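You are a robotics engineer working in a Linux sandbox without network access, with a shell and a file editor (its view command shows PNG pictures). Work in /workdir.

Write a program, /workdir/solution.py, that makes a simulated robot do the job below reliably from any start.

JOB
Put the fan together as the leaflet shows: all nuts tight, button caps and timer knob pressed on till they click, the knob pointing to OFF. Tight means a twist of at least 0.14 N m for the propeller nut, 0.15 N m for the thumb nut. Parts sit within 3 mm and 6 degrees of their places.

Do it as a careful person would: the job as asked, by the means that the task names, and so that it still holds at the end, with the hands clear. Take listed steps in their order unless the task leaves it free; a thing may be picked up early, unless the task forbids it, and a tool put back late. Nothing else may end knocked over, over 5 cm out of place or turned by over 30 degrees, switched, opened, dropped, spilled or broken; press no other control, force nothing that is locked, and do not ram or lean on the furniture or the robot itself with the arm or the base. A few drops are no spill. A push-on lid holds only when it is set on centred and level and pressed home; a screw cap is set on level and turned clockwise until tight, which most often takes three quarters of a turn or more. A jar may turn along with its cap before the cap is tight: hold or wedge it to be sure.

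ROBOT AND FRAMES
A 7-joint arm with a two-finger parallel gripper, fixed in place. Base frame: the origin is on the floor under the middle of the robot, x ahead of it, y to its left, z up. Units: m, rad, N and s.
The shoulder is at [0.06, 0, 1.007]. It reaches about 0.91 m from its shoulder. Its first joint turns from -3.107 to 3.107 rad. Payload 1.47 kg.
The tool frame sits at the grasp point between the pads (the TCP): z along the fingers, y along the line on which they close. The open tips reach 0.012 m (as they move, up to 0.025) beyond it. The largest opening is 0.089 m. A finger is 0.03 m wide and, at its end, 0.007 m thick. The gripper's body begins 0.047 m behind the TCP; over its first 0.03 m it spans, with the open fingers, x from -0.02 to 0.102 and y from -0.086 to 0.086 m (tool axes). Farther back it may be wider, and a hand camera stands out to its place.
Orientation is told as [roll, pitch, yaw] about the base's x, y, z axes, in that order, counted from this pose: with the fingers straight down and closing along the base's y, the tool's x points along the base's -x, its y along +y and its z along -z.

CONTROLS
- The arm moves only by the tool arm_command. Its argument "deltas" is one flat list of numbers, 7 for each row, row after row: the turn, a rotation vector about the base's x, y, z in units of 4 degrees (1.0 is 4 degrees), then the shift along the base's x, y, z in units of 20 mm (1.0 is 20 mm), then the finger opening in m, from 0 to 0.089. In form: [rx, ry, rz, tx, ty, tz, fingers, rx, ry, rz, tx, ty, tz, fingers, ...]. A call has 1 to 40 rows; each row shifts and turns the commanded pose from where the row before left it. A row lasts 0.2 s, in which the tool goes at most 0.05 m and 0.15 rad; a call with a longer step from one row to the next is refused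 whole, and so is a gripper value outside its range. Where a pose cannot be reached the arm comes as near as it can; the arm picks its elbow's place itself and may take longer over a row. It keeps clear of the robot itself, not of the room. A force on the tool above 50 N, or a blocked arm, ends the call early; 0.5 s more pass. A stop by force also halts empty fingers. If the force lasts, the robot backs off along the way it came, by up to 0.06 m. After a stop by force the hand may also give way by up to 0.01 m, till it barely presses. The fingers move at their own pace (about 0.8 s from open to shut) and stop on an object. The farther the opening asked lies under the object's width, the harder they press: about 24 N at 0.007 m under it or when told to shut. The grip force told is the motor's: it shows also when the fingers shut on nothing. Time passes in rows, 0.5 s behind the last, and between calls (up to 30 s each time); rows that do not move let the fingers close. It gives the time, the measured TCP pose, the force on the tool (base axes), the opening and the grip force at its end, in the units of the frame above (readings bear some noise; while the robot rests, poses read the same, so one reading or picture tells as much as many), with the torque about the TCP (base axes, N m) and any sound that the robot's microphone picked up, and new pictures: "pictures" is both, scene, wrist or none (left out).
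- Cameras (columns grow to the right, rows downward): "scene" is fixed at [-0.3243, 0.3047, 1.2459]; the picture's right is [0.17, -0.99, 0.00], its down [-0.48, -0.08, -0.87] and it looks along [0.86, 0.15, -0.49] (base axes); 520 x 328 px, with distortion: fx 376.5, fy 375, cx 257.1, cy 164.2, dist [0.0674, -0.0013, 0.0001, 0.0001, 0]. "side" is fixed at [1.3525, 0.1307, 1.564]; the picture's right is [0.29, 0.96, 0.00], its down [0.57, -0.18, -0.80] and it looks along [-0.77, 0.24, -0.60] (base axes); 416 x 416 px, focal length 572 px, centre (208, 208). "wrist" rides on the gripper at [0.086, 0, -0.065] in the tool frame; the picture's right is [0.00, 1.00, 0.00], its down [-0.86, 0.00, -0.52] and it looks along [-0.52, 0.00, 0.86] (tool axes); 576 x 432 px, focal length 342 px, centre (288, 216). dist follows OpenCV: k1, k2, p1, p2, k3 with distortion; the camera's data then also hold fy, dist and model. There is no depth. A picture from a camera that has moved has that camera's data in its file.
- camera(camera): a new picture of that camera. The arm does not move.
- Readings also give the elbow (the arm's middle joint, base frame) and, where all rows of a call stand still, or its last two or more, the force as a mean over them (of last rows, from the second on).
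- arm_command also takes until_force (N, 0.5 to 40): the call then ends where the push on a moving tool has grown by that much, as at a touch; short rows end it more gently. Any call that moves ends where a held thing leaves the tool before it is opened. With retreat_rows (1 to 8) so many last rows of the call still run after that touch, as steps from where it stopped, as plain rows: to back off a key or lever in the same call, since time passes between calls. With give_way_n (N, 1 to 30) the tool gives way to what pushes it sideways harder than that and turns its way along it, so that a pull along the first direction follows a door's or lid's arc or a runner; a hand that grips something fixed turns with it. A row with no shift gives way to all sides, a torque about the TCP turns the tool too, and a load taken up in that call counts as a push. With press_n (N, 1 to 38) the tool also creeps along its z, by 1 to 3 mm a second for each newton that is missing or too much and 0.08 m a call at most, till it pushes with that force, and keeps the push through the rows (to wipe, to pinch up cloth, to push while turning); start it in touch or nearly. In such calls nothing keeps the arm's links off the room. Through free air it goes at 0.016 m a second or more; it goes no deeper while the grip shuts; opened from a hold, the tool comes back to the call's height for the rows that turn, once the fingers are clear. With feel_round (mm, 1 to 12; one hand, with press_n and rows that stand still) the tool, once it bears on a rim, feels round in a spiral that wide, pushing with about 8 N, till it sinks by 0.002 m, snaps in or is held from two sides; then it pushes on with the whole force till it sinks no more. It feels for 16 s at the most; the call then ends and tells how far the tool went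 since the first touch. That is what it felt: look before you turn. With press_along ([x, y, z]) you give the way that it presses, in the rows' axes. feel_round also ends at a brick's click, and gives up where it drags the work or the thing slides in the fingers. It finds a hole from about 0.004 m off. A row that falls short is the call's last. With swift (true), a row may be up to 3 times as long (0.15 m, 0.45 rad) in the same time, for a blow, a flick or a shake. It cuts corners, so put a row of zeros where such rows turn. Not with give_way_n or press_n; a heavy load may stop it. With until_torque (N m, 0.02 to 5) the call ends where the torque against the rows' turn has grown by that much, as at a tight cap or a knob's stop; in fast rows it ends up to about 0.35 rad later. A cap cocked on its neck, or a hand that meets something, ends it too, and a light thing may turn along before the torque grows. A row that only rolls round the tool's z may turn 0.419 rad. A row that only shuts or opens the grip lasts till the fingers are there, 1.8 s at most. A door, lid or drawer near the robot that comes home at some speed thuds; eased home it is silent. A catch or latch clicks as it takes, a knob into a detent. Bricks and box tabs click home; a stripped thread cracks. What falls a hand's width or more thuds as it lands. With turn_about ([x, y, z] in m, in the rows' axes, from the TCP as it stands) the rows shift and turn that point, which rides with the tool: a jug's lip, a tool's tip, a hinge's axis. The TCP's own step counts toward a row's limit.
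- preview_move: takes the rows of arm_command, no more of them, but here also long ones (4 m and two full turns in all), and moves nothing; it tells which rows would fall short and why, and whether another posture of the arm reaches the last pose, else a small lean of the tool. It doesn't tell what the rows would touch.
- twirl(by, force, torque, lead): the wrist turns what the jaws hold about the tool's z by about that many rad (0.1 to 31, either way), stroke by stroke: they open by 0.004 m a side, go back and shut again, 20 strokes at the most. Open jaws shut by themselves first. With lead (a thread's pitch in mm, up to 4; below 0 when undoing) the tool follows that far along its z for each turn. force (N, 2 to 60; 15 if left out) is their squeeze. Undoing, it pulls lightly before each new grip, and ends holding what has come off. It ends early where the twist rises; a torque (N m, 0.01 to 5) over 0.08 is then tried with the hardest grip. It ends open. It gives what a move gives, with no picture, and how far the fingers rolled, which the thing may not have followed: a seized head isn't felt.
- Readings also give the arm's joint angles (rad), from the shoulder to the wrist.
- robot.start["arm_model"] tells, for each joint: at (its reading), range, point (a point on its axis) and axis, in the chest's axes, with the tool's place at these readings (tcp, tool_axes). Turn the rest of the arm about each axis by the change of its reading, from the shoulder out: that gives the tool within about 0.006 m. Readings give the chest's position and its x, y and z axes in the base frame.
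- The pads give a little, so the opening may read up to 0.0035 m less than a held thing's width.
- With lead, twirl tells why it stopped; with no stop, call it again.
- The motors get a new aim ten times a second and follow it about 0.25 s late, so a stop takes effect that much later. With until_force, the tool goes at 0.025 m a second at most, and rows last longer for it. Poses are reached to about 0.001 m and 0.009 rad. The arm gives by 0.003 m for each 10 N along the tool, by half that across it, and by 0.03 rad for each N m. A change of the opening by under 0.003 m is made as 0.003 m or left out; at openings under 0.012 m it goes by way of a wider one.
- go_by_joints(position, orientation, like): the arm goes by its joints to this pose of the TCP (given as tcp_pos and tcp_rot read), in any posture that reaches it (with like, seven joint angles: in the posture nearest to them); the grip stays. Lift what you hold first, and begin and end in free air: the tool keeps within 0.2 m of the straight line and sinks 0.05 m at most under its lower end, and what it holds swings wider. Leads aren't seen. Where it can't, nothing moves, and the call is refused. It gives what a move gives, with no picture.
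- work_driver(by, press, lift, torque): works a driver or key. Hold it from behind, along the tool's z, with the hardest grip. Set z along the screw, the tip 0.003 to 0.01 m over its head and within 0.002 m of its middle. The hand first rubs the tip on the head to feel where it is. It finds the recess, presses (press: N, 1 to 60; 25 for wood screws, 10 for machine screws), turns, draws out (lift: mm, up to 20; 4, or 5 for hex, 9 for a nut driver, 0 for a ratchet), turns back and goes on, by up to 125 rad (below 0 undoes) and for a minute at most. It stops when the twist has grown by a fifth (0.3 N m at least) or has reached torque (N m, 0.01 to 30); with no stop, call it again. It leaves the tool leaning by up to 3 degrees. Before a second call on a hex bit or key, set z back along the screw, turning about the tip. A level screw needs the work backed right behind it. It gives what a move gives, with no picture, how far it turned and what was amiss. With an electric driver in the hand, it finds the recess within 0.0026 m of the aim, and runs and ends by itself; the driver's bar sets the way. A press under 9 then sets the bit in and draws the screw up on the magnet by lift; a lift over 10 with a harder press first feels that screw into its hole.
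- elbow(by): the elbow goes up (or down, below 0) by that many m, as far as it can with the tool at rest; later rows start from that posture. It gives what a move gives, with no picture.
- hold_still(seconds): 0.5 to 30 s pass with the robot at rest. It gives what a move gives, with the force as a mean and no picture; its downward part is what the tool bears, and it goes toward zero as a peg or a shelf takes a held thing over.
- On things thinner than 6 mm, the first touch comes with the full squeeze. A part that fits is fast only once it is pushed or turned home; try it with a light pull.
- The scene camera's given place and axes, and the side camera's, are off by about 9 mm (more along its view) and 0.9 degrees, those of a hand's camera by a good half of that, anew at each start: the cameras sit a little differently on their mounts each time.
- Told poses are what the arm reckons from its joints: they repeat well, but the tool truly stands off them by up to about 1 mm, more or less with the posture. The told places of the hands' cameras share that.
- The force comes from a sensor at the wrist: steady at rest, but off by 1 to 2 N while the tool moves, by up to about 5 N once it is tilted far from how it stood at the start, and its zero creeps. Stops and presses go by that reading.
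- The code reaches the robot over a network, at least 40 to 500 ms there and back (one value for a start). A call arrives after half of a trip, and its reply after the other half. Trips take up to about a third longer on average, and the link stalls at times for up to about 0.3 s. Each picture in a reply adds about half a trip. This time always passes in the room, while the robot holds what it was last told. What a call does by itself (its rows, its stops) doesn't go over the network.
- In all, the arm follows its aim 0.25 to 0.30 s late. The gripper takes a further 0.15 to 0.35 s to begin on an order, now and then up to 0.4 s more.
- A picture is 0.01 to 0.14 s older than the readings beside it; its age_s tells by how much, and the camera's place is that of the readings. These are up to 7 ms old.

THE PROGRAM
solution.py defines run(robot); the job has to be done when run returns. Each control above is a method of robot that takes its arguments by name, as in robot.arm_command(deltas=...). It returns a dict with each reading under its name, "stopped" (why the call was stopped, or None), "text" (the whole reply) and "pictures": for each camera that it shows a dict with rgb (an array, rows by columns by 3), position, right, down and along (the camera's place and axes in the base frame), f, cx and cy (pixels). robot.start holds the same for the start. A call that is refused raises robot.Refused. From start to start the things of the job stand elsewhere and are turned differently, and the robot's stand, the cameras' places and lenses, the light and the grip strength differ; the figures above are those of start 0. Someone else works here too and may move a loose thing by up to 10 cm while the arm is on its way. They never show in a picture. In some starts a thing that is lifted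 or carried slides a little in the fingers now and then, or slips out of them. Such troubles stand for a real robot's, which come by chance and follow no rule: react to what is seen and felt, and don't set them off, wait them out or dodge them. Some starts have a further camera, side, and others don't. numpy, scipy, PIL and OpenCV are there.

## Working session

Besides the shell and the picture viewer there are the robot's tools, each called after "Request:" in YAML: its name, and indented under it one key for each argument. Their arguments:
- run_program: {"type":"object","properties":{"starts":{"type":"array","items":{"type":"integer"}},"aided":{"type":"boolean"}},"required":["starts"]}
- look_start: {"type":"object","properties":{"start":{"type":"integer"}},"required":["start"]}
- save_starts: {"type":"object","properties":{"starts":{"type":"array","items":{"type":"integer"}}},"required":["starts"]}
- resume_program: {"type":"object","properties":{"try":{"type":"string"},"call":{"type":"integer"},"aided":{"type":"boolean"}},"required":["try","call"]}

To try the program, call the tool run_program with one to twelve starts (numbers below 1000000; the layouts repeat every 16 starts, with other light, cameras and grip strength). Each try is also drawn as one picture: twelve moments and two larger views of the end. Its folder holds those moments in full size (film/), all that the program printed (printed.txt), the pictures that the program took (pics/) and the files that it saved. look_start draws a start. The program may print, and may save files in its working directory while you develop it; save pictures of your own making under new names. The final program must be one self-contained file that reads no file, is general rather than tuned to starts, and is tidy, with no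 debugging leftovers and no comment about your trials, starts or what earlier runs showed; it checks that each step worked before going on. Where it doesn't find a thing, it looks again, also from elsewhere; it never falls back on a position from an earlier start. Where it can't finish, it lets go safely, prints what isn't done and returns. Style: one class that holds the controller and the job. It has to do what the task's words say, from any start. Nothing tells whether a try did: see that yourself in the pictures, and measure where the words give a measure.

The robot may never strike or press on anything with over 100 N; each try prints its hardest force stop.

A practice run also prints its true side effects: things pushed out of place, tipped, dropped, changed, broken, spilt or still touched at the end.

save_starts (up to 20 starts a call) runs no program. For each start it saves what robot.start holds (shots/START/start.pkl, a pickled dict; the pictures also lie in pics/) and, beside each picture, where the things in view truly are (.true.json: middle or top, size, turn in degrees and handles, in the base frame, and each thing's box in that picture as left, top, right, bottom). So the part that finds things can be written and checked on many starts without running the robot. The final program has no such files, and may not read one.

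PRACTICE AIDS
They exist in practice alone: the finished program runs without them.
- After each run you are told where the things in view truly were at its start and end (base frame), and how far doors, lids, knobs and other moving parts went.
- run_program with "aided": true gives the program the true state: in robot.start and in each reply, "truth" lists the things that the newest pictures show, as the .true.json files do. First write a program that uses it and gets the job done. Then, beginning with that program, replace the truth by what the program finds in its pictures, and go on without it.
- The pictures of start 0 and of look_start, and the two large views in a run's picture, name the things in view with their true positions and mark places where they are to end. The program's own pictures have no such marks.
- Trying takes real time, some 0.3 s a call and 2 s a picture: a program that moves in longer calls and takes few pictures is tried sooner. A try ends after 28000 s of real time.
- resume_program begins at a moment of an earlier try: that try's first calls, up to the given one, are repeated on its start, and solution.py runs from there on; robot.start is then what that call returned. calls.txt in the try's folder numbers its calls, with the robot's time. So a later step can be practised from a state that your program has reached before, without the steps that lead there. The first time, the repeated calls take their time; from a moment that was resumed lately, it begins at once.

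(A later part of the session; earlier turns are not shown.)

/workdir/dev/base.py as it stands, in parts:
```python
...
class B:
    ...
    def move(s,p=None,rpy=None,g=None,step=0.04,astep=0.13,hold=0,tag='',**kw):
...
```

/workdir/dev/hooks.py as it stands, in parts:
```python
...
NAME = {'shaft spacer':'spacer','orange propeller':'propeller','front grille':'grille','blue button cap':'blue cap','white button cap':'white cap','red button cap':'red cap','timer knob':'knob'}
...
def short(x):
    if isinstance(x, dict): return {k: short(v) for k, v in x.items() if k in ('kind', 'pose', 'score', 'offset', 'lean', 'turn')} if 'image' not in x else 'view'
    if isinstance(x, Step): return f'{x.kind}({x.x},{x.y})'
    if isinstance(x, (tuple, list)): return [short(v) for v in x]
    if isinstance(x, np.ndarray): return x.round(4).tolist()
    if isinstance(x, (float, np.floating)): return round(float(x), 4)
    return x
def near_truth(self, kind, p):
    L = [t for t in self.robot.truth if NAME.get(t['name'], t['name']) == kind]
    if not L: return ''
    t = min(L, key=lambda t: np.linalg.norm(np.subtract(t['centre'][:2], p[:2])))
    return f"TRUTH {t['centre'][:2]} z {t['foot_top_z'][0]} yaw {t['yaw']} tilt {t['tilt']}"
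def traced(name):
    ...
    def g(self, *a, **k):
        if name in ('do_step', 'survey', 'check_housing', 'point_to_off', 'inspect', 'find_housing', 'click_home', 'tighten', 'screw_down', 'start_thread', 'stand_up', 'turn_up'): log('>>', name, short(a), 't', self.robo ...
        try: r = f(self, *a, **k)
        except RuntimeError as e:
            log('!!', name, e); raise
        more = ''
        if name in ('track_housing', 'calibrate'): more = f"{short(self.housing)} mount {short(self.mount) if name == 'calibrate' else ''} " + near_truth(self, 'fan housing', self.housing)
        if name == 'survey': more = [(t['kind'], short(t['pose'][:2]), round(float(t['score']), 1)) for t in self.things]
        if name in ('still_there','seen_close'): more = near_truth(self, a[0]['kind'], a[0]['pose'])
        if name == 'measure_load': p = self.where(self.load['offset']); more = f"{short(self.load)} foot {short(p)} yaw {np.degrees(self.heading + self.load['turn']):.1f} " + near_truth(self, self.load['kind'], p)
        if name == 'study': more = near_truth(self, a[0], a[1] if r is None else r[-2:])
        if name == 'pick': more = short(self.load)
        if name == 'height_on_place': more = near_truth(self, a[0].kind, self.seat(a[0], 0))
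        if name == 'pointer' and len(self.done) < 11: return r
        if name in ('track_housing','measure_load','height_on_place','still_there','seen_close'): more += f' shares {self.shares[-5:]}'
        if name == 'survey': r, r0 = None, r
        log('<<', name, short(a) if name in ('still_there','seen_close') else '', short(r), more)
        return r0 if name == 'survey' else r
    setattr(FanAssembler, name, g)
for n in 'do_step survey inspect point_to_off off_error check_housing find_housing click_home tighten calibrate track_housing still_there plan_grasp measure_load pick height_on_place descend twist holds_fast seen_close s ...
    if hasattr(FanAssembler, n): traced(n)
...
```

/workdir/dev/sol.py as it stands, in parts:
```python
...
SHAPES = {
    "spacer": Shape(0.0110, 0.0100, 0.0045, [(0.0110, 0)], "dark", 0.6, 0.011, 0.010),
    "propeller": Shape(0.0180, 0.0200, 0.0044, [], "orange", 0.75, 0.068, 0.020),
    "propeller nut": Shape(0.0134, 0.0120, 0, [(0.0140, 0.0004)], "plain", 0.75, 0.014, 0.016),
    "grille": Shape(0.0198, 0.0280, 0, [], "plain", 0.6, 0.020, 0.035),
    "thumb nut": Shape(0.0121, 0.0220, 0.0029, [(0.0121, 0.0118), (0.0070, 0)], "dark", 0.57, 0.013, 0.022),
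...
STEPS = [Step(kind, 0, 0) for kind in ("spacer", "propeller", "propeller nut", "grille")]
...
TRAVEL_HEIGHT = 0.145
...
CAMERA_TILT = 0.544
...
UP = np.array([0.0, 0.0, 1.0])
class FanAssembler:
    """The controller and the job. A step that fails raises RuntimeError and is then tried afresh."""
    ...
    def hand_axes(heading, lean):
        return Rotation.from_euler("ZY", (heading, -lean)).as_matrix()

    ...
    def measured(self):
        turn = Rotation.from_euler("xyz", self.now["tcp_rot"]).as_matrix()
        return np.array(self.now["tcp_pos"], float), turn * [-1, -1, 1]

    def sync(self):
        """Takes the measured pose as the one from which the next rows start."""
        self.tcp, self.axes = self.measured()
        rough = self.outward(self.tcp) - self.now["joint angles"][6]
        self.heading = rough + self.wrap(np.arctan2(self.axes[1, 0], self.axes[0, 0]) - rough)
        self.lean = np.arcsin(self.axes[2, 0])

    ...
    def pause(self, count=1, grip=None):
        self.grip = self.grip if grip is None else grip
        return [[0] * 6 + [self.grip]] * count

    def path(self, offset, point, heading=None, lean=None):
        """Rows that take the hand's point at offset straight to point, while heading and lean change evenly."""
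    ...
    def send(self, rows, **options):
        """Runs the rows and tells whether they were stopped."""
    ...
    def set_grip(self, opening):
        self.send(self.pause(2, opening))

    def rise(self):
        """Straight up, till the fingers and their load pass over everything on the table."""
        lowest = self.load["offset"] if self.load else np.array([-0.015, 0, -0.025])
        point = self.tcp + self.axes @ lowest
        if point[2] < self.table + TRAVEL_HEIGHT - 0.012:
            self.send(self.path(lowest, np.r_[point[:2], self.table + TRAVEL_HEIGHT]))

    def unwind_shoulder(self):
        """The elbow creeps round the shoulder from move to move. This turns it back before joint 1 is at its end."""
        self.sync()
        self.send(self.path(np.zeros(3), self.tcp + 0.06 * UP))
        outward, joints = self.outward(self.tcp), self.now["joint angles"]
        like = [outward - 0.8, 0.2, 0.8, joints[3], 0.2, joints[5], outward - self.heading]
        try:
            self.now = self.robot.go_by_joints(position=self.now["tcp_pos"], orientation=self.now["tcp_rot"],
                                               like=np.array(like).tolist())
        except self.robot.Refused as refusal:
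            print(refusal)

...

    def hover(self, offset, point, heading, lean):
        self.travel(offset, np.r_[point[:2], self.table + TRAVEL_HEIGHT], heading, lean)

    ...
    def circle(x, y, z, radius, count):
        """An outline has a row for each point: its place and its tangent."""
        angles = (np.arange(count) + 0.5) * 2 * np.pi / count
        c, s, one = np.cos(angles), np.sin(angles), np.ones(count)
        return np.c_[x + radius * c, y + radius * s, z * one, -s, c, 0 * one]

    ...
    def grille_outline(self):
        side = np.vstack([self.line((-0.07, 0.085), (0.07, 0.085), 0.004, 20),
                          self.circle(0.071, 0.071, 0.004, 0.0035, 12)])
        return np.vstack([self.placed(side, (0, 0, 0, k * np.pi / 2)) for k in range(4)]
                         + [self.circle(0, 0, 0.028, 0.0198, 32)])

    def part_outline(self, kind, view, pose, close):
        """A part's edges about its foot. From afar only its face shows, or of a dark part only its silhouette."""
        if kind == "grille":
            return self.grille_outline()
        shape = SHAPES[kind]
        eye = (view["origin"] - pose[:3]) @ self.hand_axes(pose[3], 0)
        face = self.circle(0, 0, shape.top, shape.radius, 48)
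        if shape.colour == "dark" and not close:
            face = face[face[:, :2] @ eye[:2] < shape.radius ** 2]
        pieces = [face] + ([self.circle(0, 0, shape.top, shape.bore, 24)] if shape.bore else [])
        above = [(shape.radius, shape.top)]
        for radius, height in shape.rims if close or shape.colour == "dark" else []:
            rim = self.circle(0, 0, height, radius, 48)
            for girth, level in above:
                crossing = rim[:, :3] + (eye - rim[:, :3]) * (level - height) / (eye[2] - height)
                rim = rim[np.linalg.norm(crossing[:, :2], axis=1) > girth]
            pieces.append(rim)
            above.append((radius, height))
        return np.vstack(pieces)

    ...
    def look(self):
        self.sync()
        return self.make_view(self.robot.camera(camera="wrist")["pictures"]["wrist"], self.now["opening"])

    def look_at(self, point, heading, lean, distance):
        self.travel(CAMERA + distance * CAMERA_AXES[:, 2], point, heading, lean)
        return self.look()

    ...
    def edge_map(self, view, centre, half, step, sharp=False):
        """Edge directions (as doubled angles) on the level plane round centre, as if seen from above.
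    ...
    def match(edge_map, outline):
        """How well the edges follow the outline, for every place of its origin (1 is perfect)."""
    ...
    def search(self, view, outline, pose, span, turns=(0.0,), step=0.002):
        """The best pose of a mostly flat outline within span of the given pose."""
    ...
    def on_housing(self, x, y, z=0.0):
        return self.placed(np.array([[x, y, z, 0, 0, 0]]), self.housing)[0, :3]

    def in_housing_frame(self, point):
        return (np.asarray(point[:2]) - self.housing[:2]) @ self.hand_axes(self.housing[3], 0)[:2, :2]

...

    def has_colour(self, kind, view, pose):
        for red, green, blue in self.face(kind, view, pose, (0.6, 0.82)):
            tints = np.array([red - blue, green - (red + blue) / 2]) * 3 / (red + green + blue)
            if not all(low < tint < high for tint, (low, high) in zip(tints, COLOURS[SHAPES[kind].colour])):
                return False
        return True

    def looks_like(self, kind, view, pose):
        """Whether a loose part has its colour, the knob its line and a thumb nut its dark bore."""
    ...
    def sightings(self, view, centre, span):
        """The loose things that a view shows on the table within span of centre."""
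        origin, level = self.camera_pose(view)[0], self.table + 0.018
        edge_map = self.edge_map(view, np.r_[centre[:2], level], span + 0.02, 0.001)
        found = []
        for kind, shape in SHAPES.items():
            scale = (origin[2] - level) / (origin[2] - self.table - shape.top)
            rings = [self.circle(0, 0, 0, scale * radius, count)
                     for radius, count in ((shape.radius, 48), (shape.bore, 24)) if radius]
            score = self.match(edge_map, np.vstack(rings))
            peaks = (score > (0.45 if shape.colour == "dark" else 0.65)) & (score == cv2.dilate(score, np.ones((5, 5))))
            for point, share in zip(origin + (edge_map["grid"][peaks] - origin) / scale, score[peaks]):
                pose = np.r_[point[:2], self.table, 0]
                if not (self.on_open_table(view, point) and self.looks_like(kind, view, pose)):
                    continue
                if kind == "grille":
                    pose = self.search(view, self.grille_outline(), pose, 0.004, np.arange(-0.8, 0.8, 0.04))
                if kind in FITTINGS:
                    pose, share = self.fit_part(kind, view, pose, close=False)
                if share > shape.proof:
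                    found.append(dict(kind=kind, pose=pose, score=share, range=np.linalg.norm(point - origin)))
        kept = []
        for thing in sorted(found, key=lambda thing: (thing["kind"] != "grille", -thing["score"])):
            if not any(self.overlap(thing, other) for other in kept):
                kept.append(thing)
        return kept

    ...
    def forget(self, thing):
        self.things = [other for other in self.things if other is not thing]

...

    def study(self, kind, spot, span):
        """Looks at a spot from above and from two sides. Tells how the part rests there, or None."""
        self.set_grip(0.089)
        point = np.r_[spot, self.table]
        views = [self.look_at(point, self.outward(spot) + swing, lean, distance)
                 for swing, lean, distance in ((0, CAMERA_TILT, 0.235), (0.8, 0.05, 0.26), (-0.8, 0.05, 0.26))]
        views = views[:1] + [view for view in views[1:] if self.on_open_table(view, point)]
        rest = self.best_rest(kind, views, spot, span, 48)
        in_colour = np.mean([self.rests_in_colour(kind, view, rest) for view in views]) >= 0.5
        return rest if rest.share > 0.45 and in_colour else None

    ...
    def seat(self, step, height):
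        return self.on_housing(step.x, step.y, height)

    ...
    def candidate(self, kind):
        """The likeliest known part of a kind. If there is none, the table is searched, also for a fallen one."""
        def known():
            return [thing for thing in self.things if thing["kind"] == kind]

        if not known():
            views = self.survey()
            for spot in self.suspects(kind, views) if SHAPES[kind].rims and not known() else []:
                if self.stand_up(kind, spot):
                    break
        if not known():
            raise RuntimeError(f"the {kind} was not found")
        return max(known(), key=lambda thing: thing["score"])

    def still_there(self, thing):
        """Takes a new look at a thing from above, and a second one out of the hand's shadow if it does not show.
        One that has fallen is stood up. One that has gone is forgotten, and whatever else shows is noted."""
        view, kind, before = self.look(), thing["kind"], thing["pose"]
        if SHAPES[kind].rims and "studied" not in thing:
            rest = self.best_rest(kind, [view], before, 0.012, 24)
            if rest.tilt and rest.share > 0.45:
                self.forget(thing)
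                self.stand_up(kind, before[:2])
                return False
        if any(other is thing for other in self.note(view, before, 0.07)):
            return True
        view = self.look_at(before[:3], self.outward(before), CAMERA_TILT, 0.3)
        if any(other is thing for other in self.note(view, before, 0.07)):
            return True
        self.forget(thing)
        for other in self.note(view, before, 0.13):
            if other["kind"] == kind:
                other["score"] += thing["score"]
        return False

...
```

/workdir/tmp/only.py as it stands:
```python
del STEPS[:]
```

```bash
cd /workdir; grep -il "thud" runs/*/log.txt | tr '\n' ' '; echo; grep -i "thud" runs/*/log.txt | sed -E 's/ T [-0-9.]+ op/ op/; s/ J \[[^]]*\]//' | cut -c1-230 | head -60
```

```text
runs/032_start33/log.txt runs/033_start16/log.txt runs/033_start18/log.txt runs/033_start19/log.txt runs/033_start21/log.txt runs/033_start22/log.txt runs/033_start27/log.txt runs/035_start74/log.txt runs/035_start76/log.txt runs/044_start27/log.txt runs/050_start209/log.txt runs/053_start210/log.txt 
runs/032_start33/log.txt:  #328 879.8 11  p [0.298, 0.5535, 0.9225] r [0.002, 0.276, -1.7] F [-0.4, 0.0, -0.4] op 0.0152 0.1 STOP stopped in row 4: the held thing left the tool; the commande heard: thud
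runs/033_start16/log.txt:  #42 88.0 9  p [0.3165, 0.3877, 0.9124] r [0.002, 0.002, -2.248] F [-0.5, -0.3, 0.0] op 0.0336 0.0  heard: thud
runs/033_start16/log.txt:  #58 123.6 9  p [0.3353, 0.4396, 0.9149] r [0.002, 0.005, -1.724] F [-0.4, -0.5, -0.2] op 0.04 0.1  heard: thud
runs/033_start16/log.txt:  #69 147.3 9  p [0.2786, 0.4365, 0.9204] r [-0.001, 0.004, -1.836] F [-0.4, 0.1, -0.1] op 0.0355 0.1  heard: thud
runs/033_start16/log.txt:  #80 170.7 9  p [0.1694, 0.4238, 0.9222] r [-0.003, 0.002, -1.697] F [-0.3, -0.1, -0.2] op 0.0358 0.0  heard: thud
runs/033_start16/log.txt:  #91 193.4 9  p [0.2508, 0.3842, 0.9211] r [0.0, -0.003, -1.91] F [-0.1, 0.0, 0.0] op 0.0365 0.1  heard: thud
runs/033_start16/log.txt:  #102 216.9 9  p [0.1996, 0.3471, 0.9219] r [-0.004, 0.002, -1.796] F [-0.6, 0.0, -0.2] op 0.0355 0.0  heard: thud
runs/033_start16/log.txt:  #168 392.2 9  p [0.3153, 0.3708, 0.9159] r [0.004, -0.003, -2.058] F [-0.1, -0.2, 0.3] op 0.0307 0.1  heard: thud, thud, thud
runs/033_start18/log.txt:  #35 63.6 9  p [0.0798, 0.3717, 0.9128] r [-0.004, 0.003, -1.574] F [-0.3, 0.4, 0.3] op 0.0338 0.0  heard: thud
runs/033_start18/log.txt:  #46 84.3 9  p [0.0733, 0.4229, 0.9134] r [0.002, 0.0, -1.551] F [-0.4, 0.1, 0.2] op 0.0396 0.1  heard: thud
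runs/033_start18/log.txt:  #57 104.2 9  p [0.1454, 0.4238, 0.9219] r [0.002, -0.001, -1.726] F [-0.3, 0.4, 0.3] op 0.0364 0.1  heard: thud
runs/033_start18/log.txt:  #68 125.5 9  p [0.1267, 0.504, 0.9208] r [0.005, 0.002, -2.662] F [-0.3, 0.5, 0.3] op 0.036 0.1  heard: thud, thud
runs/033_start18/log.txt:  #79 145.7 9  p [0.1712, 0.3427, 0.9218] r [0.0, -0.002, -1.83] F [-0.1, 0.0, -0.4] op 0.036 0.0  heard: thud
runs/033_start18/log.txt:  #97 177.2 9  p [0.1352, 0.4224, 0.9221] r [0.0, -0.002, -2.397] F [-0.2, -0.1, -0.1] op 0.0356 0.0  heard: thud
runs/033_start18/log.txt:  #108 197.0 9  p [0.2389, 0.4242, 0.9148] r [-0.005, 0.003, -2.011] F [-0.1, -0.2, -0.1] op 0.0313 0.0  heard: thud
runs/033_start18/log.txt:  #119 217.4 9  p [0.4126, 0.4895, 0.9142] r [0.005, 0.004, -3.124] F [-0.1, 0.4, 0.3] op 0.031 0.1  heard: thud
runs/033_start18/log.txt:  #130 238.4 9  p [0.3976, 0.4233, 0.9152] r [-0.004, -0.002, -2.269] F [-0.5, 0.3, 0.1] op 0.031 0.2  heard: thud
runs/033_start18/log.txt:  #141 258.5 9  p [0.3782, 0.3741, 0.9144] r [0.0, 0.003, -2.304] F [-0.3, -0.2, 0.2] op 0.0454 0.1  heard: thud
runs/033_start19/log.txt:  #60 123.5 9  p [0.2352, 0.4105, 0.8769] r [0.005, 0.002, -1.845] F [0.2, -0.1, -0.1] op 0.0363 0.1  heard: thud, thud, thud
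runs/033_start19/log.txt:  #108 219.7 9  p [0.3115, 0.3831, 0.8699] r [-0.003, 0.005, -2.634] F [0.1, -0.2, -0.2] op 0.0313 0.0  heard: thud
runs/033_start19/log.txt:  #121 245.4 9  p [0.4087, 0.3451, 0.869] r [-0.005, 0.002, -2.339] F [0.4, -0.1, -0.4] op 0.0309 0.1  heard: thud
runs/033_start19/log.txt:  #133 269.0 9  p [0.2351, 0.3789, 0.8698] r [0.004, 0.0, -2.12] F [0.4, -0.3, -0.4] op 0.0309 0.0  heard: thud
runs/033_start19/log.txt:  #145 294.1 9  p [0.439, 0.4163, 0.8717] r [0.0, 0.096, -2.379] F [0.1, -0.3, 0.0] op 0.0443 0.1  heard: thud
runs/033_start21/log.txt:  #35 68.2 9  p [0.4346, 0.4086, 0.8676] r [-0.009, 0.0, -2.337] F [0.2, 0.3, 0.3] op 0.034 0.0  heard: thud
runs/033_start21/log.txt:  #59 114.1 9  p [0.4985, 0.3666, 0.8766] r [-0.002, 0.002, -2.473] F [-0.2, 0.4, 0.4] op 0.036 0.0  heard: thud
runs/033_start21/log.txt:  #72 139.3 9  p [0.3382, 0.3611, 0.8783] r [0.003, 0.146, 2.688] F [0.0, 0.2, 0.4] op 0.0364 0.0  heard: thud, thud, thud, thud
runs/033_start21/log.txt:  #84 164.0 9  p [0.1703, 0.4357, 0.8752] r [0.004, 0.003, -1.777] F [-0.3, 0.4, 0.2] op 0.036 0.1  heard: thud
runs/033_start21/log.txt:  #96 185.8 9  p [0.2323, 0.3714, 0.8759] r [0.0, 0.002, -1.965] F [-0.3, 0.2, 0.2] op 0.036 0.1  heard: thud
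runs/033_start21/log.txt:  #109 209.5 9  p [0.2974, 0.4222, 0.8706] r [0.002, 0.0, -1.951] F [-0.1, 0.2, 0.4] op 0.0313 0.1  heard: thud
runs/033_start21/log.txt:  #128 246.6 9  p [0.2117, 0.5657, 0.8695] r [0.0, -0.002, 2.987] F [-0.2, 0.1, 0.3] op 0.0313 0.0  heard: thud
runs/033_start21/log.txt:  #140 271.0 9  p [0.5164, 0.4242, 0.8706] r [0.002, -0.004, -2.414] F [-0.2, 0.1, 0.3] op 0.0308 0.1  heard: thud
runs/033_start21/log.txt:  #152 293.9 9  p [0.3414, 0.4263, 0.8728] r [-0.005, 0.15, -2.087] F [-0.2, 0.1, 0.2] op 0.0452 0.0  heard: thud
runs/033_start22/log.txt:  #35 73.2 9  p [0.1424, 0.4011, 0.8658] r [-0.003, -0.002, -1.763] F [-0.1, -0.3, 0.0] op 0.0336 0.0  heard: thud
runs/033_start22/log.txt:  #54 110.9 9  p [0.2056, 0.3588, 0.8677] r [-0.004, -0.005, -1.943] F [0.0, 0.0, -0.1] op 0.0397 0.0  heard: thud
runs/033_start22/log.txt:  #66 134.1 9  p [0.2377, 0.4154, 0.8757] r [0.002, 0.002, -1.984] F [0.0, 0.2, -0.1] op 0.036 0.2  heard: thud
runs/033_start22/log.txt:  #78 157.5 9  p [0.178, 0.444, 0.8762] r [0.0, -0.004, -1.815] F [0.2, -0.1, -0.1] op 0.0355 0.0  heard: thud
runs/033_start22/log.txt:  #90 180.6 9  p [0.2937, 0.4229, 0.8759] r [0.002, 0.002, -2.285] F [0.1, -0.1, 0.0] op 0.0355 0.1  heard: thud
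runs/033_start22/log.txt:  #102 203.4 9  p [0.2472, 0.4152, 0.8756] r [0.002, 0.005, -2.003] F [0.3, -0.2, -0.2] op 0.036 0.1  heard: thud
runs/033_start22/log.txt:  #115 228.8 9  p [0.0904, 0.4894, 0.8705] r [-0.002, -0.002, -2.824] F [0.1, 0.0, -0.2] op 0.0307 0.0  heard: thud
runs/033_start22/log.txt:  #132 264.2 9  p [0.114, 0.545, 0.8686] r [0.002, -0.002, -2.963] F [0.2, -0.2, 0.1] op 0.0307 0.0  heard: thud
runs/033_start22/log.txt:  #144 288.9 9  p [0.3162, 0.3469, 0.8696] r [-0.007, 0.0, -2.21] F [0.5, 0.1, -0.2] op 0.0307 0.0  heard: thud
runs/033_start22/log.txt:  #156 312.3 9  p [0.3786, 0.3454, 0.8695] r [-0.002, 0.003, -2.32] F [0.2, -0.1, 0.1] op 0.0451 0.1  heard: thud, thud
runs/033_start27/log.txt:  #96 192.1 9  p [0.1965, 0.3326, 0.8144] r [0.0, 0.004, -1.703] F [-0.2, 0.1, 0.0] op 0.0361 0.0  heard: thud
runs/033_start27/log.txt:  #139 280.0 1  p [0.5791, 0.4883, 0.8904] r [0.002, 0.007, -2.627] F [0.1, -0.2, -0.1] op 0.0308 0.1  out of reach, approached as far as the arm can: row 1 (row 1: the arm is stretched; short by 0.019 m a
runs/035_start74/log.txt:  #360 922.4 14  p [0.4398, 0.5637, 0.9137] r [0.0, 0.007, 2.923] F [0.0, -0.6, -0.3] op 0.024 0.0 STOP stopped in row 9: the held thing left the tool; the commande heard: thud
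runs/035_start76/log.txt:  #283 769.6 22  p [0.2624, 0.4848, 0.9229] r [0.0, -0.005, -1.456] F [0.3, -0.2, -0.1] op 0.0144 0.0 STOP stopped in row 5: the held thing left the tool; the commande heard: thud
runs/044_start27/log.txt:  #104 565.0 4  p [0.4743, 0.4111, 0.9215] r [-0.002, 0.15, -2.36] F [0.2, 0.1, -0.4] op 0.0147 0.0 STOP stopped in row 4: the held thing left the tool; the commande heard: thud
runs/050_start209/log.txt:  #249 665.5 22  p [0.4814, 0.4896, 0.9223] r [-0.003, 0.002, -1.838] F [0.1, 0.6, -0.1] op 0.0144 0.0 STOP stopped in row 4: the held thing left the tool; the commande heard: thud
runs/050_start209/log.txt:  #441 1199.1 6  p [0.3938, 0.5088, 0.9181] r [0.004, 0.441, -2.15] F [0.2, 1.0, 0.2] op 0.0236 0.1  heard: thud
runs/053_start210/log.txt:  #51 101.0 4  p [0.5428, 0.4168, 0.9214] r [-0.003, 0.0, -2.423] F [-0.4, -0.1, -0.6] op 0.0267 0.1 STOP stopped in row 4: the held thing left the tool; the commande heard: thud
runs/053_start210/log.txt:  #143 313.4 20  p [0.1385, 0.4446, 0.9199] r [0.0, -0.003, -1.0] F [0.3, -0.1, -0.2] op 0.0144 0.1 STOP stopped in row 6: the held thing left the tool; the commande heard: thud
```

```bash
cd /workdir; grep -l "slipped out" runs/*/log.txt runs/*/printed.txt | tr '\n' ' '; echo; grep -n "slipped" -B8 -A3 runs/062_start357/log.txt | cut -c1-260 | head -30
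```

```text
runs/032_start49/printed.txt 
```

```bash
cd /workdir; grep -H "held thing left" runs/*/log.txt | grep "^runs/[0-9]*_start[0-9]*/log.txt:  #" | sed -E 's/ T [-0-9.]+ op/ op/; s/ J \[[^]]*\]//; s/ F \[[^]]*\]//; s/the held thing left.*commande//; s/log.txt//' | cut -c1-200; echo; grep -n "held thing left" -B7 -A8 runs/062_start357/log.txt | cut -c1-240 | head -40; grep -lc "held thing left\|slipped" runs/056*/printed.txt
```

```text
runs/029_start40/:  #107 267.6 4  p [0.5951, 0.656, 0.9081] r [0.004, 0.689, -2.257] op 0.0308 0.0 STOP stopped in row 4:  
runs/032_start33/:  #328 879.8 11  p [0.298, 0.5535, 0.9225] r [0.002, 0.276, -1.7] op 0.0152 0.1 STOP stopped in row 4:  heard: thud
runs/032_start49/:  #63 107.2 4  p [0.7189, 0.493, 0.8668] r [-0.003, 0.516, -2.505] op 0.0276 0.1 STOP stopped in row 3:  
runs/032_start49/:  #72 124.2 4  p [0.7183, 0.499, 0.8628] r [0.005, 0.522, -2.497] op 0.026 0.1 STOP stopped in row 3:  
runs/032_start49/:  #88 159.3 12 {'press_n': 10, 'feel_round': 4} p [0.282, 0.6537, 0.8251] r [-0.017, 0.581, -1.909] op 0.0244 1.0 STOP stopped in row 12: the held thing left the tool; the command th
runs/032_start52/:  #49 90.6 4  p [0.5753, 0.4717, 0.9243] r [-0.002, -0.002, -2.4] op 0.0272 0.0 STOP stopped in row 4:  
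runs/035_start74/:  #360 922.4 14  p [0.4398, 0.5637, 0.9137] r [0.0, 0.007, 2.923] op 0.024 0.0 STOP stopped in row 9:  heard: thud
runs/035_start76/:  #283 769.6 22  p [0.2624, 0.4848, 0.9229] r [0.0, -0.005, -1.456] op 0.0144 0.0 STOP stopped in row 5:  heard: thud
runs/039_start98/:  #125 271.8 4  p [0.5003, 0.6118, 0.9061] r [0.005, 0.282, -2.194] op 0.0308 0.1 STOP stopped in row 4:  
runs/044_start27/:  #104 565.0 4  p [0.4743, 0.4111, 0.9215] r [-0.002, 0.15, -2.36] op 0.0147 0.0 STOP stopped in row 4:  heard: thud
runs/050_start209/:  #249 665.5 22  p [0.4814, 0.4896, 0.9223] r [-0.003, 0.002, -1.838] op 0.0144 0.0 STOP stopped in row 4:  heard: thud
runs/050_start209/:  #440 1197.2 2  p [0.4017, 0.7116, 0.918] r [-0.002, 0.431, -1.618] op 0.0236 0.0 STOP stopped in row 2:  
runs/053_start209/:  #82 155.7 2  p [0.2858, 0.6656, 0.9123] r [-0.003, -0.009, 1.981] op 0.0196 0.1 STOP stopped in row 2:  
runs/053_start210/:  #51 101.0 4  p [0.5428, 0.4168, 0.9214] r [-0.003, 0.0, -2.423] op 0.0267 0.1 STOP stopped in row 4:  heard: thud
runs/053_start210/:  #143 313.4 20  p [0.1385, 0.4446, 0.9199] r [0.0, -0.003, -1.0] op 0.0144 0.1 STOP stopped in row 6:  heard: thud
runs/053_start212/:  #78 137.0 2  p [0.2353, 0.6147, 0.9123] r [0.003, 0.012, 2.032] op 0.0188 0.1 STOP stopped in row 2:  
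runs/055_start227/:  #113 294.0 4  p [0.5492, 0.6113, 0.926] r [0.003, 0.36, -2.244] op 0.032 0.1 STOP stopped in row 4:  
runs/062_start357/:  #50 94.3 10  p [0.3352, 0.5649, 0.9255] r [-0.003, 0.101, -2.025] op 0.0249 0.1 STOP stopped in row 10: the held thing left the tool; the command 

73-  #46 picture
74-<< seen_close [{'kind': 'propeller', 'pose': [0.6584, 0.4041, 0.7404, -0.0], 'score': 2.9722}] True  shares [0.84, 0.84, 0.51, 1.0, 0.94]
75-  #47 87.4 2 {'until_force': 4} p [0.6588, 0.4039, 0.7798] r [0.002, 0.103, -2.548] F [-0.2, -0.1, -0.1] T 0.0 op 0.0481 0.1 J [0.86, 1.13, -0.52, 0.96, 0.54, 1.06, -0.22]  
76-<< descend  0.0002 
77-  #48 89.8 2  p [0.659, 0.4037, 0.78] r [-0.002, 0.101, -2.548] F [-0.3, 0.1, 0.1] T 0.0 op 0.0331 16.5 J [0.85, 1.13, -0.52, 0.96, 0.54, 1.07, -0.22]  
78-  #49 91.5 4  p [0.6586, 0.4034, 0.9254] r [-0.002, 0.101, -2.548] F [-0.1, 0.1, -0.1] T 0.0 op 0.0331 17.2 J [0.78, 1.02, -0.52, 0.7, 0.46, 1.39, -0.14]  
79-<< pick  None {'kind': 'propeller', 'offset': [-0.0043, 0.0, -0.0393], 'lean': 0.1, 'turn': -0.5942}
80:  #50 94.3 10  p [0.3352, 0.5649, 0.9255] r [-0.003, 0.101, -2.025] F [-0.2, 0.1, -0.1] T -0.01 op 0.0249 0.1 J [1.54, 0.56, -0.55, 1.51, 0.33, 1.06, -0.19] STOP stopped in row 10: the held thing left the tool; the command 
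81-  #51 96.1 2  p [0.3354, 0.5649, 0.9256] r [-0.003, 0.101, -2.025] F [-0.2, 0.2, -0.1] T -0.01 op 0.0481 0.1 J [1.54, 0.56, -0.55, 1.51, 0.33, 1.06, -0.19]  
82->> inspect ['propeller(0,0)'] t 96.1
83-  #52 97.9 5  p [0.3992, 0.4893, 0.8957] r [-0.003, 0.548, -2.024] F [0.0, 0.3, -0.1] T 0.0 op 0.0481 0.0 J [1.37, 0.27, -0.39, 2.15, 0.68, 0.24, -0.71]  
84-  #53 picture
85-<< track_housing  True [0.3355, 0.5652, 0.8059, -0.001] mount   shares [0.51, 1.0, 0.94, 0.92, 0.92]
86-<< height_on_place  None  shares [0.92, 0.11, 0.12, 0.1, 0.1]
87-  #54 99.3 1  p [0.3985, 0.49, 0.9145] r [-0.002, 0.546, -2.023] F [-0.1, 0.3, 0.0] T -0.01 op 0.0481 0.1 J [1.41, 0.24, -0.43, 2.14, 0.59, 0.28, -0.64]  
88-  #55 101.6 7  p [0.4324, 0.549, 0.8964] r [0.0, 0.543, -1.326] F [0.3, 0.3, 0.1] T 0.04 op 0.0481 0.0 J [1.04, 0.54, -0.21, 1.64, 0.8, 0.79, -1.46]  
```

```bash
cd /workdir; cp dev/sol.py dev/sol_062.py; cat tmp/rec.py; cat dev/build.sh; cat dev/off.py; ls runs/062_start357/pics | head -60 | tr '\n' ' '
```

```text
def _recover(self):
    self.calibrate(self.find_housing()); self.survey()
    for step in [STEPS[i] for i in WHICH]:
        log('>> STEP',step.kind); t0=self.robot.t; ok=False; self.searched=[]
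        for k in range(2):
            try: self.pick(step); ok=True; break
            except RuntimeError as e: print('[',e,']',end=' '); self.release(step)
        if not ok: continue
        L=self.load; self.look(); p=self.where(L['offset'])
        T=[t for t in self.robot.truth if NAME.get(t['name'],t['name'])==step.kind and t['centre'][2]>0.85]
        print(step.kind,[t['tilt'] for t in T],round(self.robot.t-t0),end='; ')
        a=len(self.__dict__.setdefault('away',[]))*0.63; self.away.append(1); spot=self.on_housing(0.05*np.cos(a),0.05*np.sin(a),0.005)
        try: self.hover(L['offset'],spot,self.outward(spot),0.2); self.send(self.path(L['offset'],spot))
        except RuntimeError: pass
        self.let_go(step.kind)
    self.rise()
FanAssembler.assemble=_recover
#!/bin/bash
cd /workdir; cat dev/sol.py dev/hooks.py "$@" > solution.py; python -m py_compile solution.py && wc -l dev/sol.py
import sys,glob,pickle,json,re,os; sys.path.insert(0,'dev')
from sol import *
import sol
np.set_printoptions(precision=4,suppress=True,linewidth=220)
class R: start=pickle.load(open('shots/0/start.pkl','rb'))
def load(run):
    """list of states at each wrist picture, rebuilt from log.txt"""
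    run=glob.glob(f'runs/*{run}')[-1] if not run.startswith('runs') else run
    files=sorted(glob.glob(run+'/pics/*.png'),key=lambda f:int(os.path.basename(f).split('_')[0])); files=[f for f in files if '/000_' not in f]
    S={}; st=dict(mount=np.zeros(6),housing=None,done=[],load=None); k=0; L=open(run+'/log.txt').read().split('\n')
    for i,l in enumerate(L):
        m=re.match(r'  #(\d+) .* p (\[.*?\]) r (\[.*?\]) .* op (\S+)',l)
        if m: st.update(p=eval(m[2]),r=eval(m[3]),op=float(m[4]))
        m=re.match(r'<< (calibrate  None|track_housing  \w+) (\[.*?\]) mount (\[.*?\])?',l)
        if m:
            st['housing']=np.array(eval(m[2]))
            if m[3]: st['mount']=np.array(eval(m[3]))
        if l.startswith('>> do_step'): st['step']=l.split("'")[1]
        if l.startswith('<< do_step'): st['done']=st['done']+[st['step']]
        if l.startswith('<< pick'): st['load']=eval(l[l.index('{'):])
        m=re.match(r'  #(\d+) picture',l)
        if m:
            if k<len(files): S[int(m[1])]=dict(st,file=files[k],next=L[i+1])
            k+=1
    return S
def setup(s):
    A=FanAssembler(R); A.mount=s['mount']; A.housing=s['housing']; A.table=A.housing[2]-HOUSING_HEIGHT
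    A.done=[x for x in STEPS if f'{x.kind}({x.x},{x.y})' in s['done']]
    A.now=dict(R.start,tcp_pos=s['p'],tcp_rot=s['r'],opening=s['op']); A.sync()
    pic=json.load(open(s['file'][:-3]+'json')); pic['rgb']=cv2.imread(s['file'])[...,::-1].copy()
    v=A.make_view(pic,s['op']); v['rgb']=pic['rgb']
    return A,v
def crop(A,v,outline,size=130,scale=3,text='',colour=(0,255,255),gain=1):
    px=A.project(v,outline[:,:3]); m=(px.max(0)+px.min(0))/2
    im=v['rgb'][...,::-1].copy(); 
    if gain!=1: im=(255*(im/255.)**(1/gain)).astype(np.uint8)
    im[v['free']==0,0]//=2
    im=cv2.resize(cv2.getRectSubPix(im,(size,size),tuple(map(float,m))),None,fx=scale,fy=scale,interpolation=cv2.INTER_CUBIC)
    for p in (px-m)*scale+size*scale/2-0.5: cv2.circle(im,tuple(np.round(p).astype(int)),1 if scale>2 else 0,colour,-1)
    cv2.putText(im,text,(3,14),0,0.45,(0,0,255),1); return im
def sheet(ims,cols):
    ims=[cv2.resize(i,ims[0].shape[1::-1]) for i in ims]; ims+=[ims[0]*0]*(-len(ims)%cols)
    cv2.imwrite('tmp/a.png',np.vstack([np.hstack(ims[i:i+cols]) for i in range(0,len(ims),cols)]))
000_scene.json 000_scene.png 000_side.json 000_side.png 000_wrist.json 000_wrist.png 001_scene.json 001_scene.png 003_wrist.json 003_wrist.png 006_wrist.json 006_wrist.png 008_wrist.json 008_wrist.png 012_wrist.json 012_wrist.png 014_wrist.json 014_wrist.png 018_wrist.json 018_wrist.png 022_wrist.json 022_wrist.png 024_wrist.json 024_wrist.png 026_wrist.json 026_wrist.png 029_wrist.json 029_wrist.png 031_wrist.json 031_wrist.png 035_wrist.json 035_wrist.png 038_wrist.json 038_wrist.png 044_wrist.json 044_wrist.png 052_wrist.json 052_wrist.png 056_wrist.json 056_wrist.png 059_wrist.json 059_wrist.png 068_wrist.json 068_wrist.png 072_wrist.json 072_wrist.png 075_wrist.json 075_wrist.png 080_wrist.json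 080_wrist.png 083_wrist.json 083_wrist.png 085_wrist.json 085_wrist.png 087_wrist.json 087_wrist.png 090_wrist.json 090_wrist.png 093_wrist.json 093_wrist.png 
```

```bash
cd /workdir; python - <<'EOF'
s=open('dev/sol.py').read()
def rep(a,b):
    global s
    assert s.count(a)==1,(s.count(a),a)
    s=s.replace(a,b)
a=s.index('    def unwind_shoulder(self):'); b=s.index('    def hover(self')
s=s[:a]+'''    def reset_posture(self):
        """The elbow creeps round the shoulder from move to move. This stretches out and brings it back on top."""
        self.sync()
        self.send(self.path(np.zeros(3), self.tcp + 0.06 * UP))
        outward = float(self.outward(self.tcp))
        position = self.shoulder + 0.6 * self.hand_axes(outward, 0)[:, 0]
        position[2] = self.table + TRAVEL_HEIGHT + 0.1
        try:
            self.now = self.robot.go_by_joints(position=position.tolist(), orientation=[0, 0, outward - np.pi],
                                               like=[outward, 0.4, 0, 1.6, 0, 1.2, 0])
        except self.robot.Refused as refusal:
            print(refusal)

    def travel(self, offset, point, heading, lean):
        """Goes there through free air. If the arm keeps falling short, it goes by way of the outward heading."""
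        self.rise()
        for attempt in range(3):
            rows = []
            if attempt == 2:
                rows += self.path(np.zeros(3), self.tcp, self.outward(self.tcp))
                rows += self.path(offset, point, self.outward(point), lean)
            stopped = self.send(rows + self.path(offset, point, heading, lean) + self.pause())
            joints, cramped = np.abs(self.now["joint angles"]), "robot's body" in self.now["text"]
            if stopped and (attempt == 2 or not cramped):
                raise RuntimeError(self.now["stopped"])
            if attempt < 2 and (cramped or joints[0] > 2.4 or joints[2] > 1.6):
                self.reset_posture()
            elif np.linalg.norm(self.measured()[0] + self.hand_axes(heading, lean) @ offset - point) < 0.005:
                break
            self.sync()

'''+s[b:]
rep('''    def study(self, kind, spot, span):
        """Looks at a spot from above and from two sides. Tells how the part rests there, or None."""
        self.set_grip(0.089)
        point = np.r_[spot, self.table]
        views = [self.look_at(point, self.outward(spot) + swing, lean, distance)
                 for swing, lean, distance in ((0, CAMERA_TILT, 0.235), (0.8, 0.05, 0.26), (-0.8, 0.05, 0.26))]
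        views = views[:1]''','''    def look_round(self, point):
        """Views of a point from above and from two sides."""
        self.set_grip(0.089)
        return [self.look_at(point, self.outward(point) + swing, lean, distance)
                for swing, lean, distance in ((0, CAMERA_TILT, 0.235), (0.8, 0.05, 0.26), (-0.8, 0.05, 0.26))]

    def search_fan(self, kind):
        """Looks for a part that has fallen onto or into the housing and rests there face up, at whatever height."""
        shape, middle = SHAPES[kind], self.on_housing(0.03, 0)
        views, finds = self.look_round(middle), []
        places = np.array([self.seat(step, 0)[:2] for step in STEPS])
        for height in np.arange(-0.05, 0.035, 0.002):
            maps = [self.edge_map(view, middle + (height + shape.top) * UP, 0.15, 0.001) for view in views]
            above, *aslant = (self.match(edge_map, self.face_outline(shape)) for edge_map in maps)
            spots = maps[0]["grid"][..., :2]
            shares = np.minimum(above, np.max(aslant, axis=0)) + 0.2 * np.min(aslant, axis=0)
            shares *= np.linalg.norm(spots[:, :, None] - places, axis=3).min(axis=2) > 0.005
            pose = np.r_[spots[np.unravel_index(shares.argmax(), shares.shape)], middle[2] + height, 0]
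            if shares.max() > shape.proof and self.looks_like(kind, views[0], pose):
                finds.append((shares.max(), *pose))
        if finds:
            pose = np.array(max(finds)[1:])
            if kind == "grille":
                pose = self.turn_of_grille(views[0], pose)
            self.things.append(dict(kind=kind, pose=pose, score=1, range=1, doubts=1))

    def study(self, kind, spot, span):
        """Tells how the part rests at a spot of the table, or None."""
        point = np.r_[spot, self.table]
        views = self.look_round(point)
        views = views[:1]''')
rep('''            rings = [self.circle(0, 0, 0, scale * radius, count)
                     for radius, count in ((shape.radius, 48), (shape.bore, 24)) if radius]
            score = self.match(edge_map, np.vstack(rings))
''','''            score = self.match(edge_map, self.face_outline(shape, scale))
''')
rep('''                    pose = self.search(view, self.grille_outline(), pose, 0.004, np.arange(-0.8, 0.8, 0.04))
''','''                    pose = self.turn_of_grille(view, pose)
''')
rep('''    def part_outline(self, kind, view, pose, close):''','''    def face_outline(self, shape, scale=1.0):
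        return np.vstack([self.circle(0, 0, 0, scale * radius, count)
                          for radius, count in ((shape.radius, 48), (shape.bore, 24)) if radius])

    def part_outline(self, kind, view, pose, close):''')
rep('''    def has_colour(self, kind, view, pose):''','''    def turn_of_grille(self, view, pose):
        return self.search(view, self.grille_outline(), pose, 0.004, np.arange(-0.8, 0.8, 0.04))

    def has_colour(self, kind, view, pose):''')
rep('''        if not known():
            raise RuntimeError(f"the {kind} was not found")''','''        if not known():
            self.search_fan(kind)
        if not known():
            raise RuntimeError(f"the {kind} was not found")''')
rep('''        """The likeliest known part of a kind. If there is none, the table is searched, also for a fallen one."""''',
    '''        """The likeliest known part of a kind. If there is none, it is searched for, also as a fallen one."""''')
rep('''        view, kind, before = self.look(), thing["kind"], thing["pose"]
''','''        kind, before = thing["kind"], thing["pose"]
        if before[2] > self.table + 0.01:
            self.forget(thing)
            return True
        view = self.look()
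''')
rep('''        One that has fallen is stood up. One that has gone is forgotten, and whatever else shows is noted."""''',
'''        One that has fallen is stood up. One that has gone is forgotten, and whatever else shows is noted.
        One on the fan has just been seen; it is given one try."""''')
open('dev/sol.py','w').write(s)
h=open('dev/hooks.py').read()
h=h.replace("suspects study stand_up","suspects search_fan reset_posture study stand_up").replace("        if name == 'pick': more","        if name == 'search_fan': more = [short(t) for t in self.things if t['kind']==a[0]] + [near_truth(self, a[0], self.housing)]\n        if name == 'pick': more")
open('dev/hooks.py','w').write(h)
EOF
cat > tmp/drop.py <<'EOF'
_set_on = FanAssembler.set_on
def _drop(self, step):
    seen = self.__dict__.setdefault('dropped', [])
    if step.kind in DROP and step.kind not in seen:
        seen.append(step.kind); L = self.load
        rng = np.random.default_rng(int(self.housing[0]*1e5) + len(seen))
        src = L['source']['pose'][:3]; seat = self.seat(step, 0); d = (src - seat) * [1, 1, 0]; d /= np.linalg.norm(d)
        spot = seat + d * rng.uniform(0.012, 0.06) if step.x == 0 else self.on_housing(rng.uniform(-0.05, 0.11), rng.uniform(-0.06, 0.06))
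        self.hover(L['offset'], spot, self.outward(spot), L['lean'])
        self.set_grip(0.07); self.look(); self.load = None
        T = [t for t in self.robot.truth if NAME.get(t['name'], t['name']) == step.kind]
        if T:
            t = min(T, key=lambda t: np.linalg.norm(np.subtract(t['centre'][:2], spot[:2])))
            print('DROP', step.kind, np.round(self.in_housing_frame(t['centre']), 3), round(t['foot_top_z'][0] - self.housing[2], 3), t['tilt'])
        raise RuntimeError('dropped ' + step.kind)
    return _set_on(self, step)
FanAssembler.set_on = _drop
EOF
echo 'DROP=["spacer","propeller","propeller nut","grille"]; del STEPS[4:]; ROUNDS=3' > tmp/only.py; dev/build.sh tmp/drop.py tmp/only.py
```

```text
1300 dev/sol.py
```

Request:
run_program:
  starts: [0,1,2,5]
  aided: true

```text
start 0: the program ran to its end; ended at 627 s after 317 calls; force stops 0; side effects: none; picture: runs/063_start0/film.png
truly, at the start (base frame, m): shaft spacer middle [0.297, 0.386, 0.745], turned 95.0 degrees; orange propeller middle [0.645, 0.419, 0.75], turned 39.0 degrees; front grille middle [0.55, 0.613, 0.757], turned 0.0 degrees; propeller nut middle [0.393, 0.44, 0.748], turned -11.0 degrees; thumb nut middle [0.141, 0.345, 0.751], turned -76.0 degrees; thumb nut middle [0.112, 0.423, 0.751], turned -170.0 degrees; thumb nut middle [0.336, 0.437, 0.751], turned 101.0 degrees; thumb nut middle [0.193, 0.384, 0.751], turned 174.0 degrees; red button cap middle [0.257, 0.37, 0.747], turned -173.0 degrees; white button cap middle [0.144, 0.483, 0.747], turned 65.0 degrees; blue button cap middle [0.469, 0.465, 0.747], turned 134.0 degrees; timer knob middle [0.438, 0.382, 0.749], turned 83.0 degrees; fan housing middle [0.313, 0.565, 0.781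], turned 0.0 degrees; filler cap middle [0.045, 0.41, 0.748], turned 0.0 degrees; smoke cap middle [0.09, 0.49, 0.754], turned 0.0 degrees
truly, at the end (base frame, m): shaft spacer middle [0.305, 0.529, 0.754], turned -67.0 degrees; orange propeller middle [0.645, 0.419, 0.75], turned 39.0 degrees; front grille middle [0.55, 0.613, 0.757], turned 0.0 degrees; propeller nut middle [0.393, 0.44, 0.748], turned -11.0 degrees; thumb nut middle [0.141, 0.345, 0.751], turned -76.0 degrees; thumb nut middle [0.112, 0.423, 0.751], turned -170.0 degrees; thumb nut middle [0.336, 0.437, 0.751], turned 101.0 degrees; thumb nut middle [0.193, 0.384, 0.751], turned 174.0 degrees; red button cap middle [0.257, 0.37, 0.747], turned -173.0 degrees; white button cap middle [0.144, 0.483, 0.747], turned 65.0 degrees; blue button cap middle [0.469, 0.465, 0.747], turned 134.0 degrees; timer knob middle [0.438, 0.382, 0.749], turned 83.0 degrees; fan housing middle [0.313, 0.567, 0.781], turned 1.0 degrees; smoke cap middle [0.09, 0.49, 0.754], turned 0.0 degrees; glass chimney middle [0.095, 0.63, 0.802], turned 0.0 degrees; filler cap middle [0.045, 0.41, 0.748], turned 0.0 degrees
DROP spacer [ 0.019 -0.038] -0.066 90
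dropped spacer
the spacer was not found
the spacer was not found
Not done: spacer, propeller, propeller nut, grille - the spacer is not home
done 0 sim 626.5 real 636

start 1: the program ran to its end; ended at 1071 s after 534 calls; force stops 0; side effects: none; picture: runs/063_start1/film.png
truly, at the start (base frame, m): shaft spacer middle [0.262, 0.456, 0.745], turned -172.0 degrees; orange propeller middle [0.638, 0.484, 0.75], turned -105.0 degrees; front grille middle [0.554, 0.686, 0.757], turned 2.0 degrees; propeller nut middle [0.093, 0.481, 0.748], turned -150.0 degrees; thumb nut middle [0.509, 0.467, 0.751], turned -148.0 degrees; thumb nut middle [0.139, 0.65, 0.751], turned 141.0 degrees; thumb nut middle [0.355, 0.439, 0.751], turned 80.0 degrees; thumb nut middle [0.169, 0.508, 0.751], turned -109.0 degrees; red button cap middle [0.283, 0.537, 0.747], turned 9.0 degrees; white button cap middle [0.468, 0.556, 0.747], turned 17.0 degrees; blue button cap middle [0.15, 0.583, 0.747], turned 166.0 degrees; timer knob middle [0.397, 0.514, 0.749], turned -111.0 degrees
truly, at the end (base frame, m): shaft spacer middle [0.277, 0.617, 0.749], turned 172.0 degrees; orange propeller middle [0.638, 0.484, 0.75], turned -105.0 degrees; front grille middle [0.554, 0.686, 0.757], turned 2.0 degrees; propeller nut middle [0.093, 0.481, 0.748], turned -150.0 degrees; thumb nut middle [0.509, 0.467, 0.751], turned -148.0 degrees; thumb nut middle [0.139, 0.65, 0.751], turned 141.0 degrees; thumb nut middle [0.355, 0.439, 0.751], turned 80.0 degrees; thumb nut middle [0.169, 0.508, 0.751], turned -109.0 degrees; red button cap middle [0.283, 0.537, 0.747], turned 9.0 degrees; white button cap middle [0.468, 0.556, 0.747], turned 17.0 degrees; blue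 button cap middle [0.15, 0.583, 0.747], turned 166.0 degrees; timer knob middle [0.397, 0.514, 0.749], turned -111.0 degrees; fan housing middle [0.31, 0.666, 0.781], turned 1.0 degrees; smoke cap middle [0.09, 0.59, 0.754], turned 0.0 degrees; glass chimney middle [0.095, 0.73, 0.802], turned 0.0 degrees; filler cap middle [0.045, 0.51, 0.748], turned 0.0 degrees
DROP spacer [-0.006 -0.05 ] -0.061 180
dropped spacer
the spacer could not be picked up
the spacer could not be picked up
Not done: spacer, propeller, propeller nut, grille - the spacer is not home
done 0 sim 1071.1 real 1152

start 2: the program ran to its end; ended at 1110 s after 540 calls; force stops 0; side effects: none; picture: runs/063_start2/film.png
truly, at the start (base frame, m): shaft spacer middle [0.06, 0.371, 0.745], turned 87.0 degrees; orange propeller middle [0.542, 0.419, 0.75], turned 80.0 degrees; front grille middle [0.5, 0.613, 0.757], turned 0.0 degrees; propeller nut middle [0.054, 0.422, 0.748], turned 26.0 degrees; thumb nut middle [0.152, 0.342, 0.751], turned -89.0 degrees; thumb nut middle [0.107, 0.505, 0.751], turned 101.0 degrees; thumb nut middle [0.126, 0.424, 0.751], turned 158.0 degrees; thumb nut middle [0.228, 0.364, 0.751], turned -6.0 degrees; red button cap middle [0.418, 0.424, 0.747], turned 156.0 degrees; white button cap middle [0.433, 0.49, 0.747], turned 14.0 degrees; blue button cap middle [0.259, 0.425, 0.747], turned 22.0 degrees; timer knob middle [0.398, 0.374, 0.749], turned 71.0 degrees; glass chimney middle [0.045, 0.63, 0.802], turned 0.0 degrees; smoke cap middle [0.04, 0.49, 0.754], turned 0.0 degrees; filler cap middle [-0.005, 0.41, 0.748], turned 0.0 degrees; lamp tank middle [-0.106, 0.56, 0.773], turned 0.0 degrees
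truly, at the end (base frame, m): shaft spacer middle [0.18, 0.588, 0.749], turned 99.0 degrees; orange propeller middle [0.542, 0.419, 0.75], turned 80.0 degrees; front grille middle [0.5, 0.613, 0.757], turned 0.0 degrees; propeller nut middle [0.054, 0.422, 0.748], turned 26.0 degrees; thumb nut middle [0.152, 0.342, 0.751], turned -89.0 degrees; thumb nut middle [0.107, 0.505, 0.751], turned 101.0 degrees; thumb nut middle [0.126, 0.424, 0.751], turned 158.0 degrees; thumb nut middle [0.228, 0.364, 0.751], turned -6.0 degrees; red button cap middle [0.418, 0.424, 0.747], turned 156.0 degrees; white button cap middle [0.433, 0.49, 0.747], turned 14.0 degrees; blue button cap middle [0.259, 0.425, 0.747], turned 22.0 degrees; timer knob middle [0.398, 0.374, 0.749], turned 71.0 degrees; fan housing middle [0.261, 0.564, 0.781], turned 0.0 degrees; smoke cap middle [0.04, 0.49, 0.754], turned 0.0 degrees; glass chimney middle [0.045, 0.63, 0.802], turned 0.0 degrees; filler cap middle [-0.005, 0.41, 0.748], turned 0.0 degrees
DROP spacer [-0.055  0.024] -0.062 180
dropped spacer
the spacer could not be picked up
the spacer could not be picked up
Not done: spacer, propeller, propeller nut, grille - the spacer is not home
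done 0 sim 1109.7 real 1170

start 5: the program ran to its end; ended at 958 s after 423 calls; force stops 0; side effects: none; picture: runs/063_start5/film.png
truly, at the start (base frame, m): shaft spacer middle [0.456, 0.408, 0.745], turned -2.0 degrees; orange propeller middle [0.66, 0.403, 0.75], turned -80.0 degrees; front grille middle [0.615, 0.591, 0.757], turned 3.0 degrees; propeller nut middle [0.259, 0.371, 0.748], turned 14.0 degrees; thumb nut middle [0.151, 0.436, 0.751], turned 107.0 degrees; thumb nut middle [0.32, 0.36, 0.751], turned -86.0 degrees; thumb nut middle [0.52, 0.367, 0.751], turned -50.0 degrees; thumb nut middle [0.213, 0.372, 0.751], turned 172.0 degrees; red button cap middle [0.537, 0.423, 0.747], turned 114.0 degrees; white button cap middle [0.207, 0.51, 0.747], turned 84.0 degrees; blue button cap middle [0.279, 0.422, 0.747], turned 118.0 degrees; timer knob middle [0.363, 0.426, 0.749], turned 52.0 degrees
truly, at the end (base frame, m): shaft spacer middle [0.352, 0.518, 0.749], turned 127.0 degrees; orange propeller middle [0.66, 0.403, 0.75], turned -80.0 degrees; front grille middle [0.615, 0.591, 0.757], turned 3.0 degrees; propeller nut middle [0.259, 0.371, 0.748], turned 14.0 degrees; thumb nut middle [0.151, 0.436, 0.751], turned 107.0 degrees; thumb nut middle [0.32, 0.36, 0.751], turned -86.0 degrees; thumb nut middle [0.52, 0.367, 0.751], turned -50.0 degrees; thumb nut middle [0.213, 0.372, 0.751], turned 172.0 degrees; red button cap middle [0.537, 0.423, 0.747], turned 114.0 degrees; white button cap middle [0.207, 0.51, 0.747], turned 84.0 degrees; blue button cap middle [0.279, 0.422, 0.747], turned 118.0 degrees; timer knob middle [0.363, 0.426, 0.749], turned 52.0 degrees; fan housing middle [0.364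, 0.562, 0.781], turned -1.0 degrees; smoke cap middle [0.14, 0.49, 0.754], turned 0.0 degrees; glass chimney middle [0.145, 0.63, 0.802], turned 0.0 degrees; filler cap middle [0.095, 0.41, 0.748], turned 0.0 degrees
DROP spacer [ 0.016 -0.042] -0.061 0
dropped spacer
the spacer was not found
the spacer could not be picked up
Not done: spacer, propeller, propeller nut, grille - the spacer is not home
done 0 sim 957.7 real 899
```

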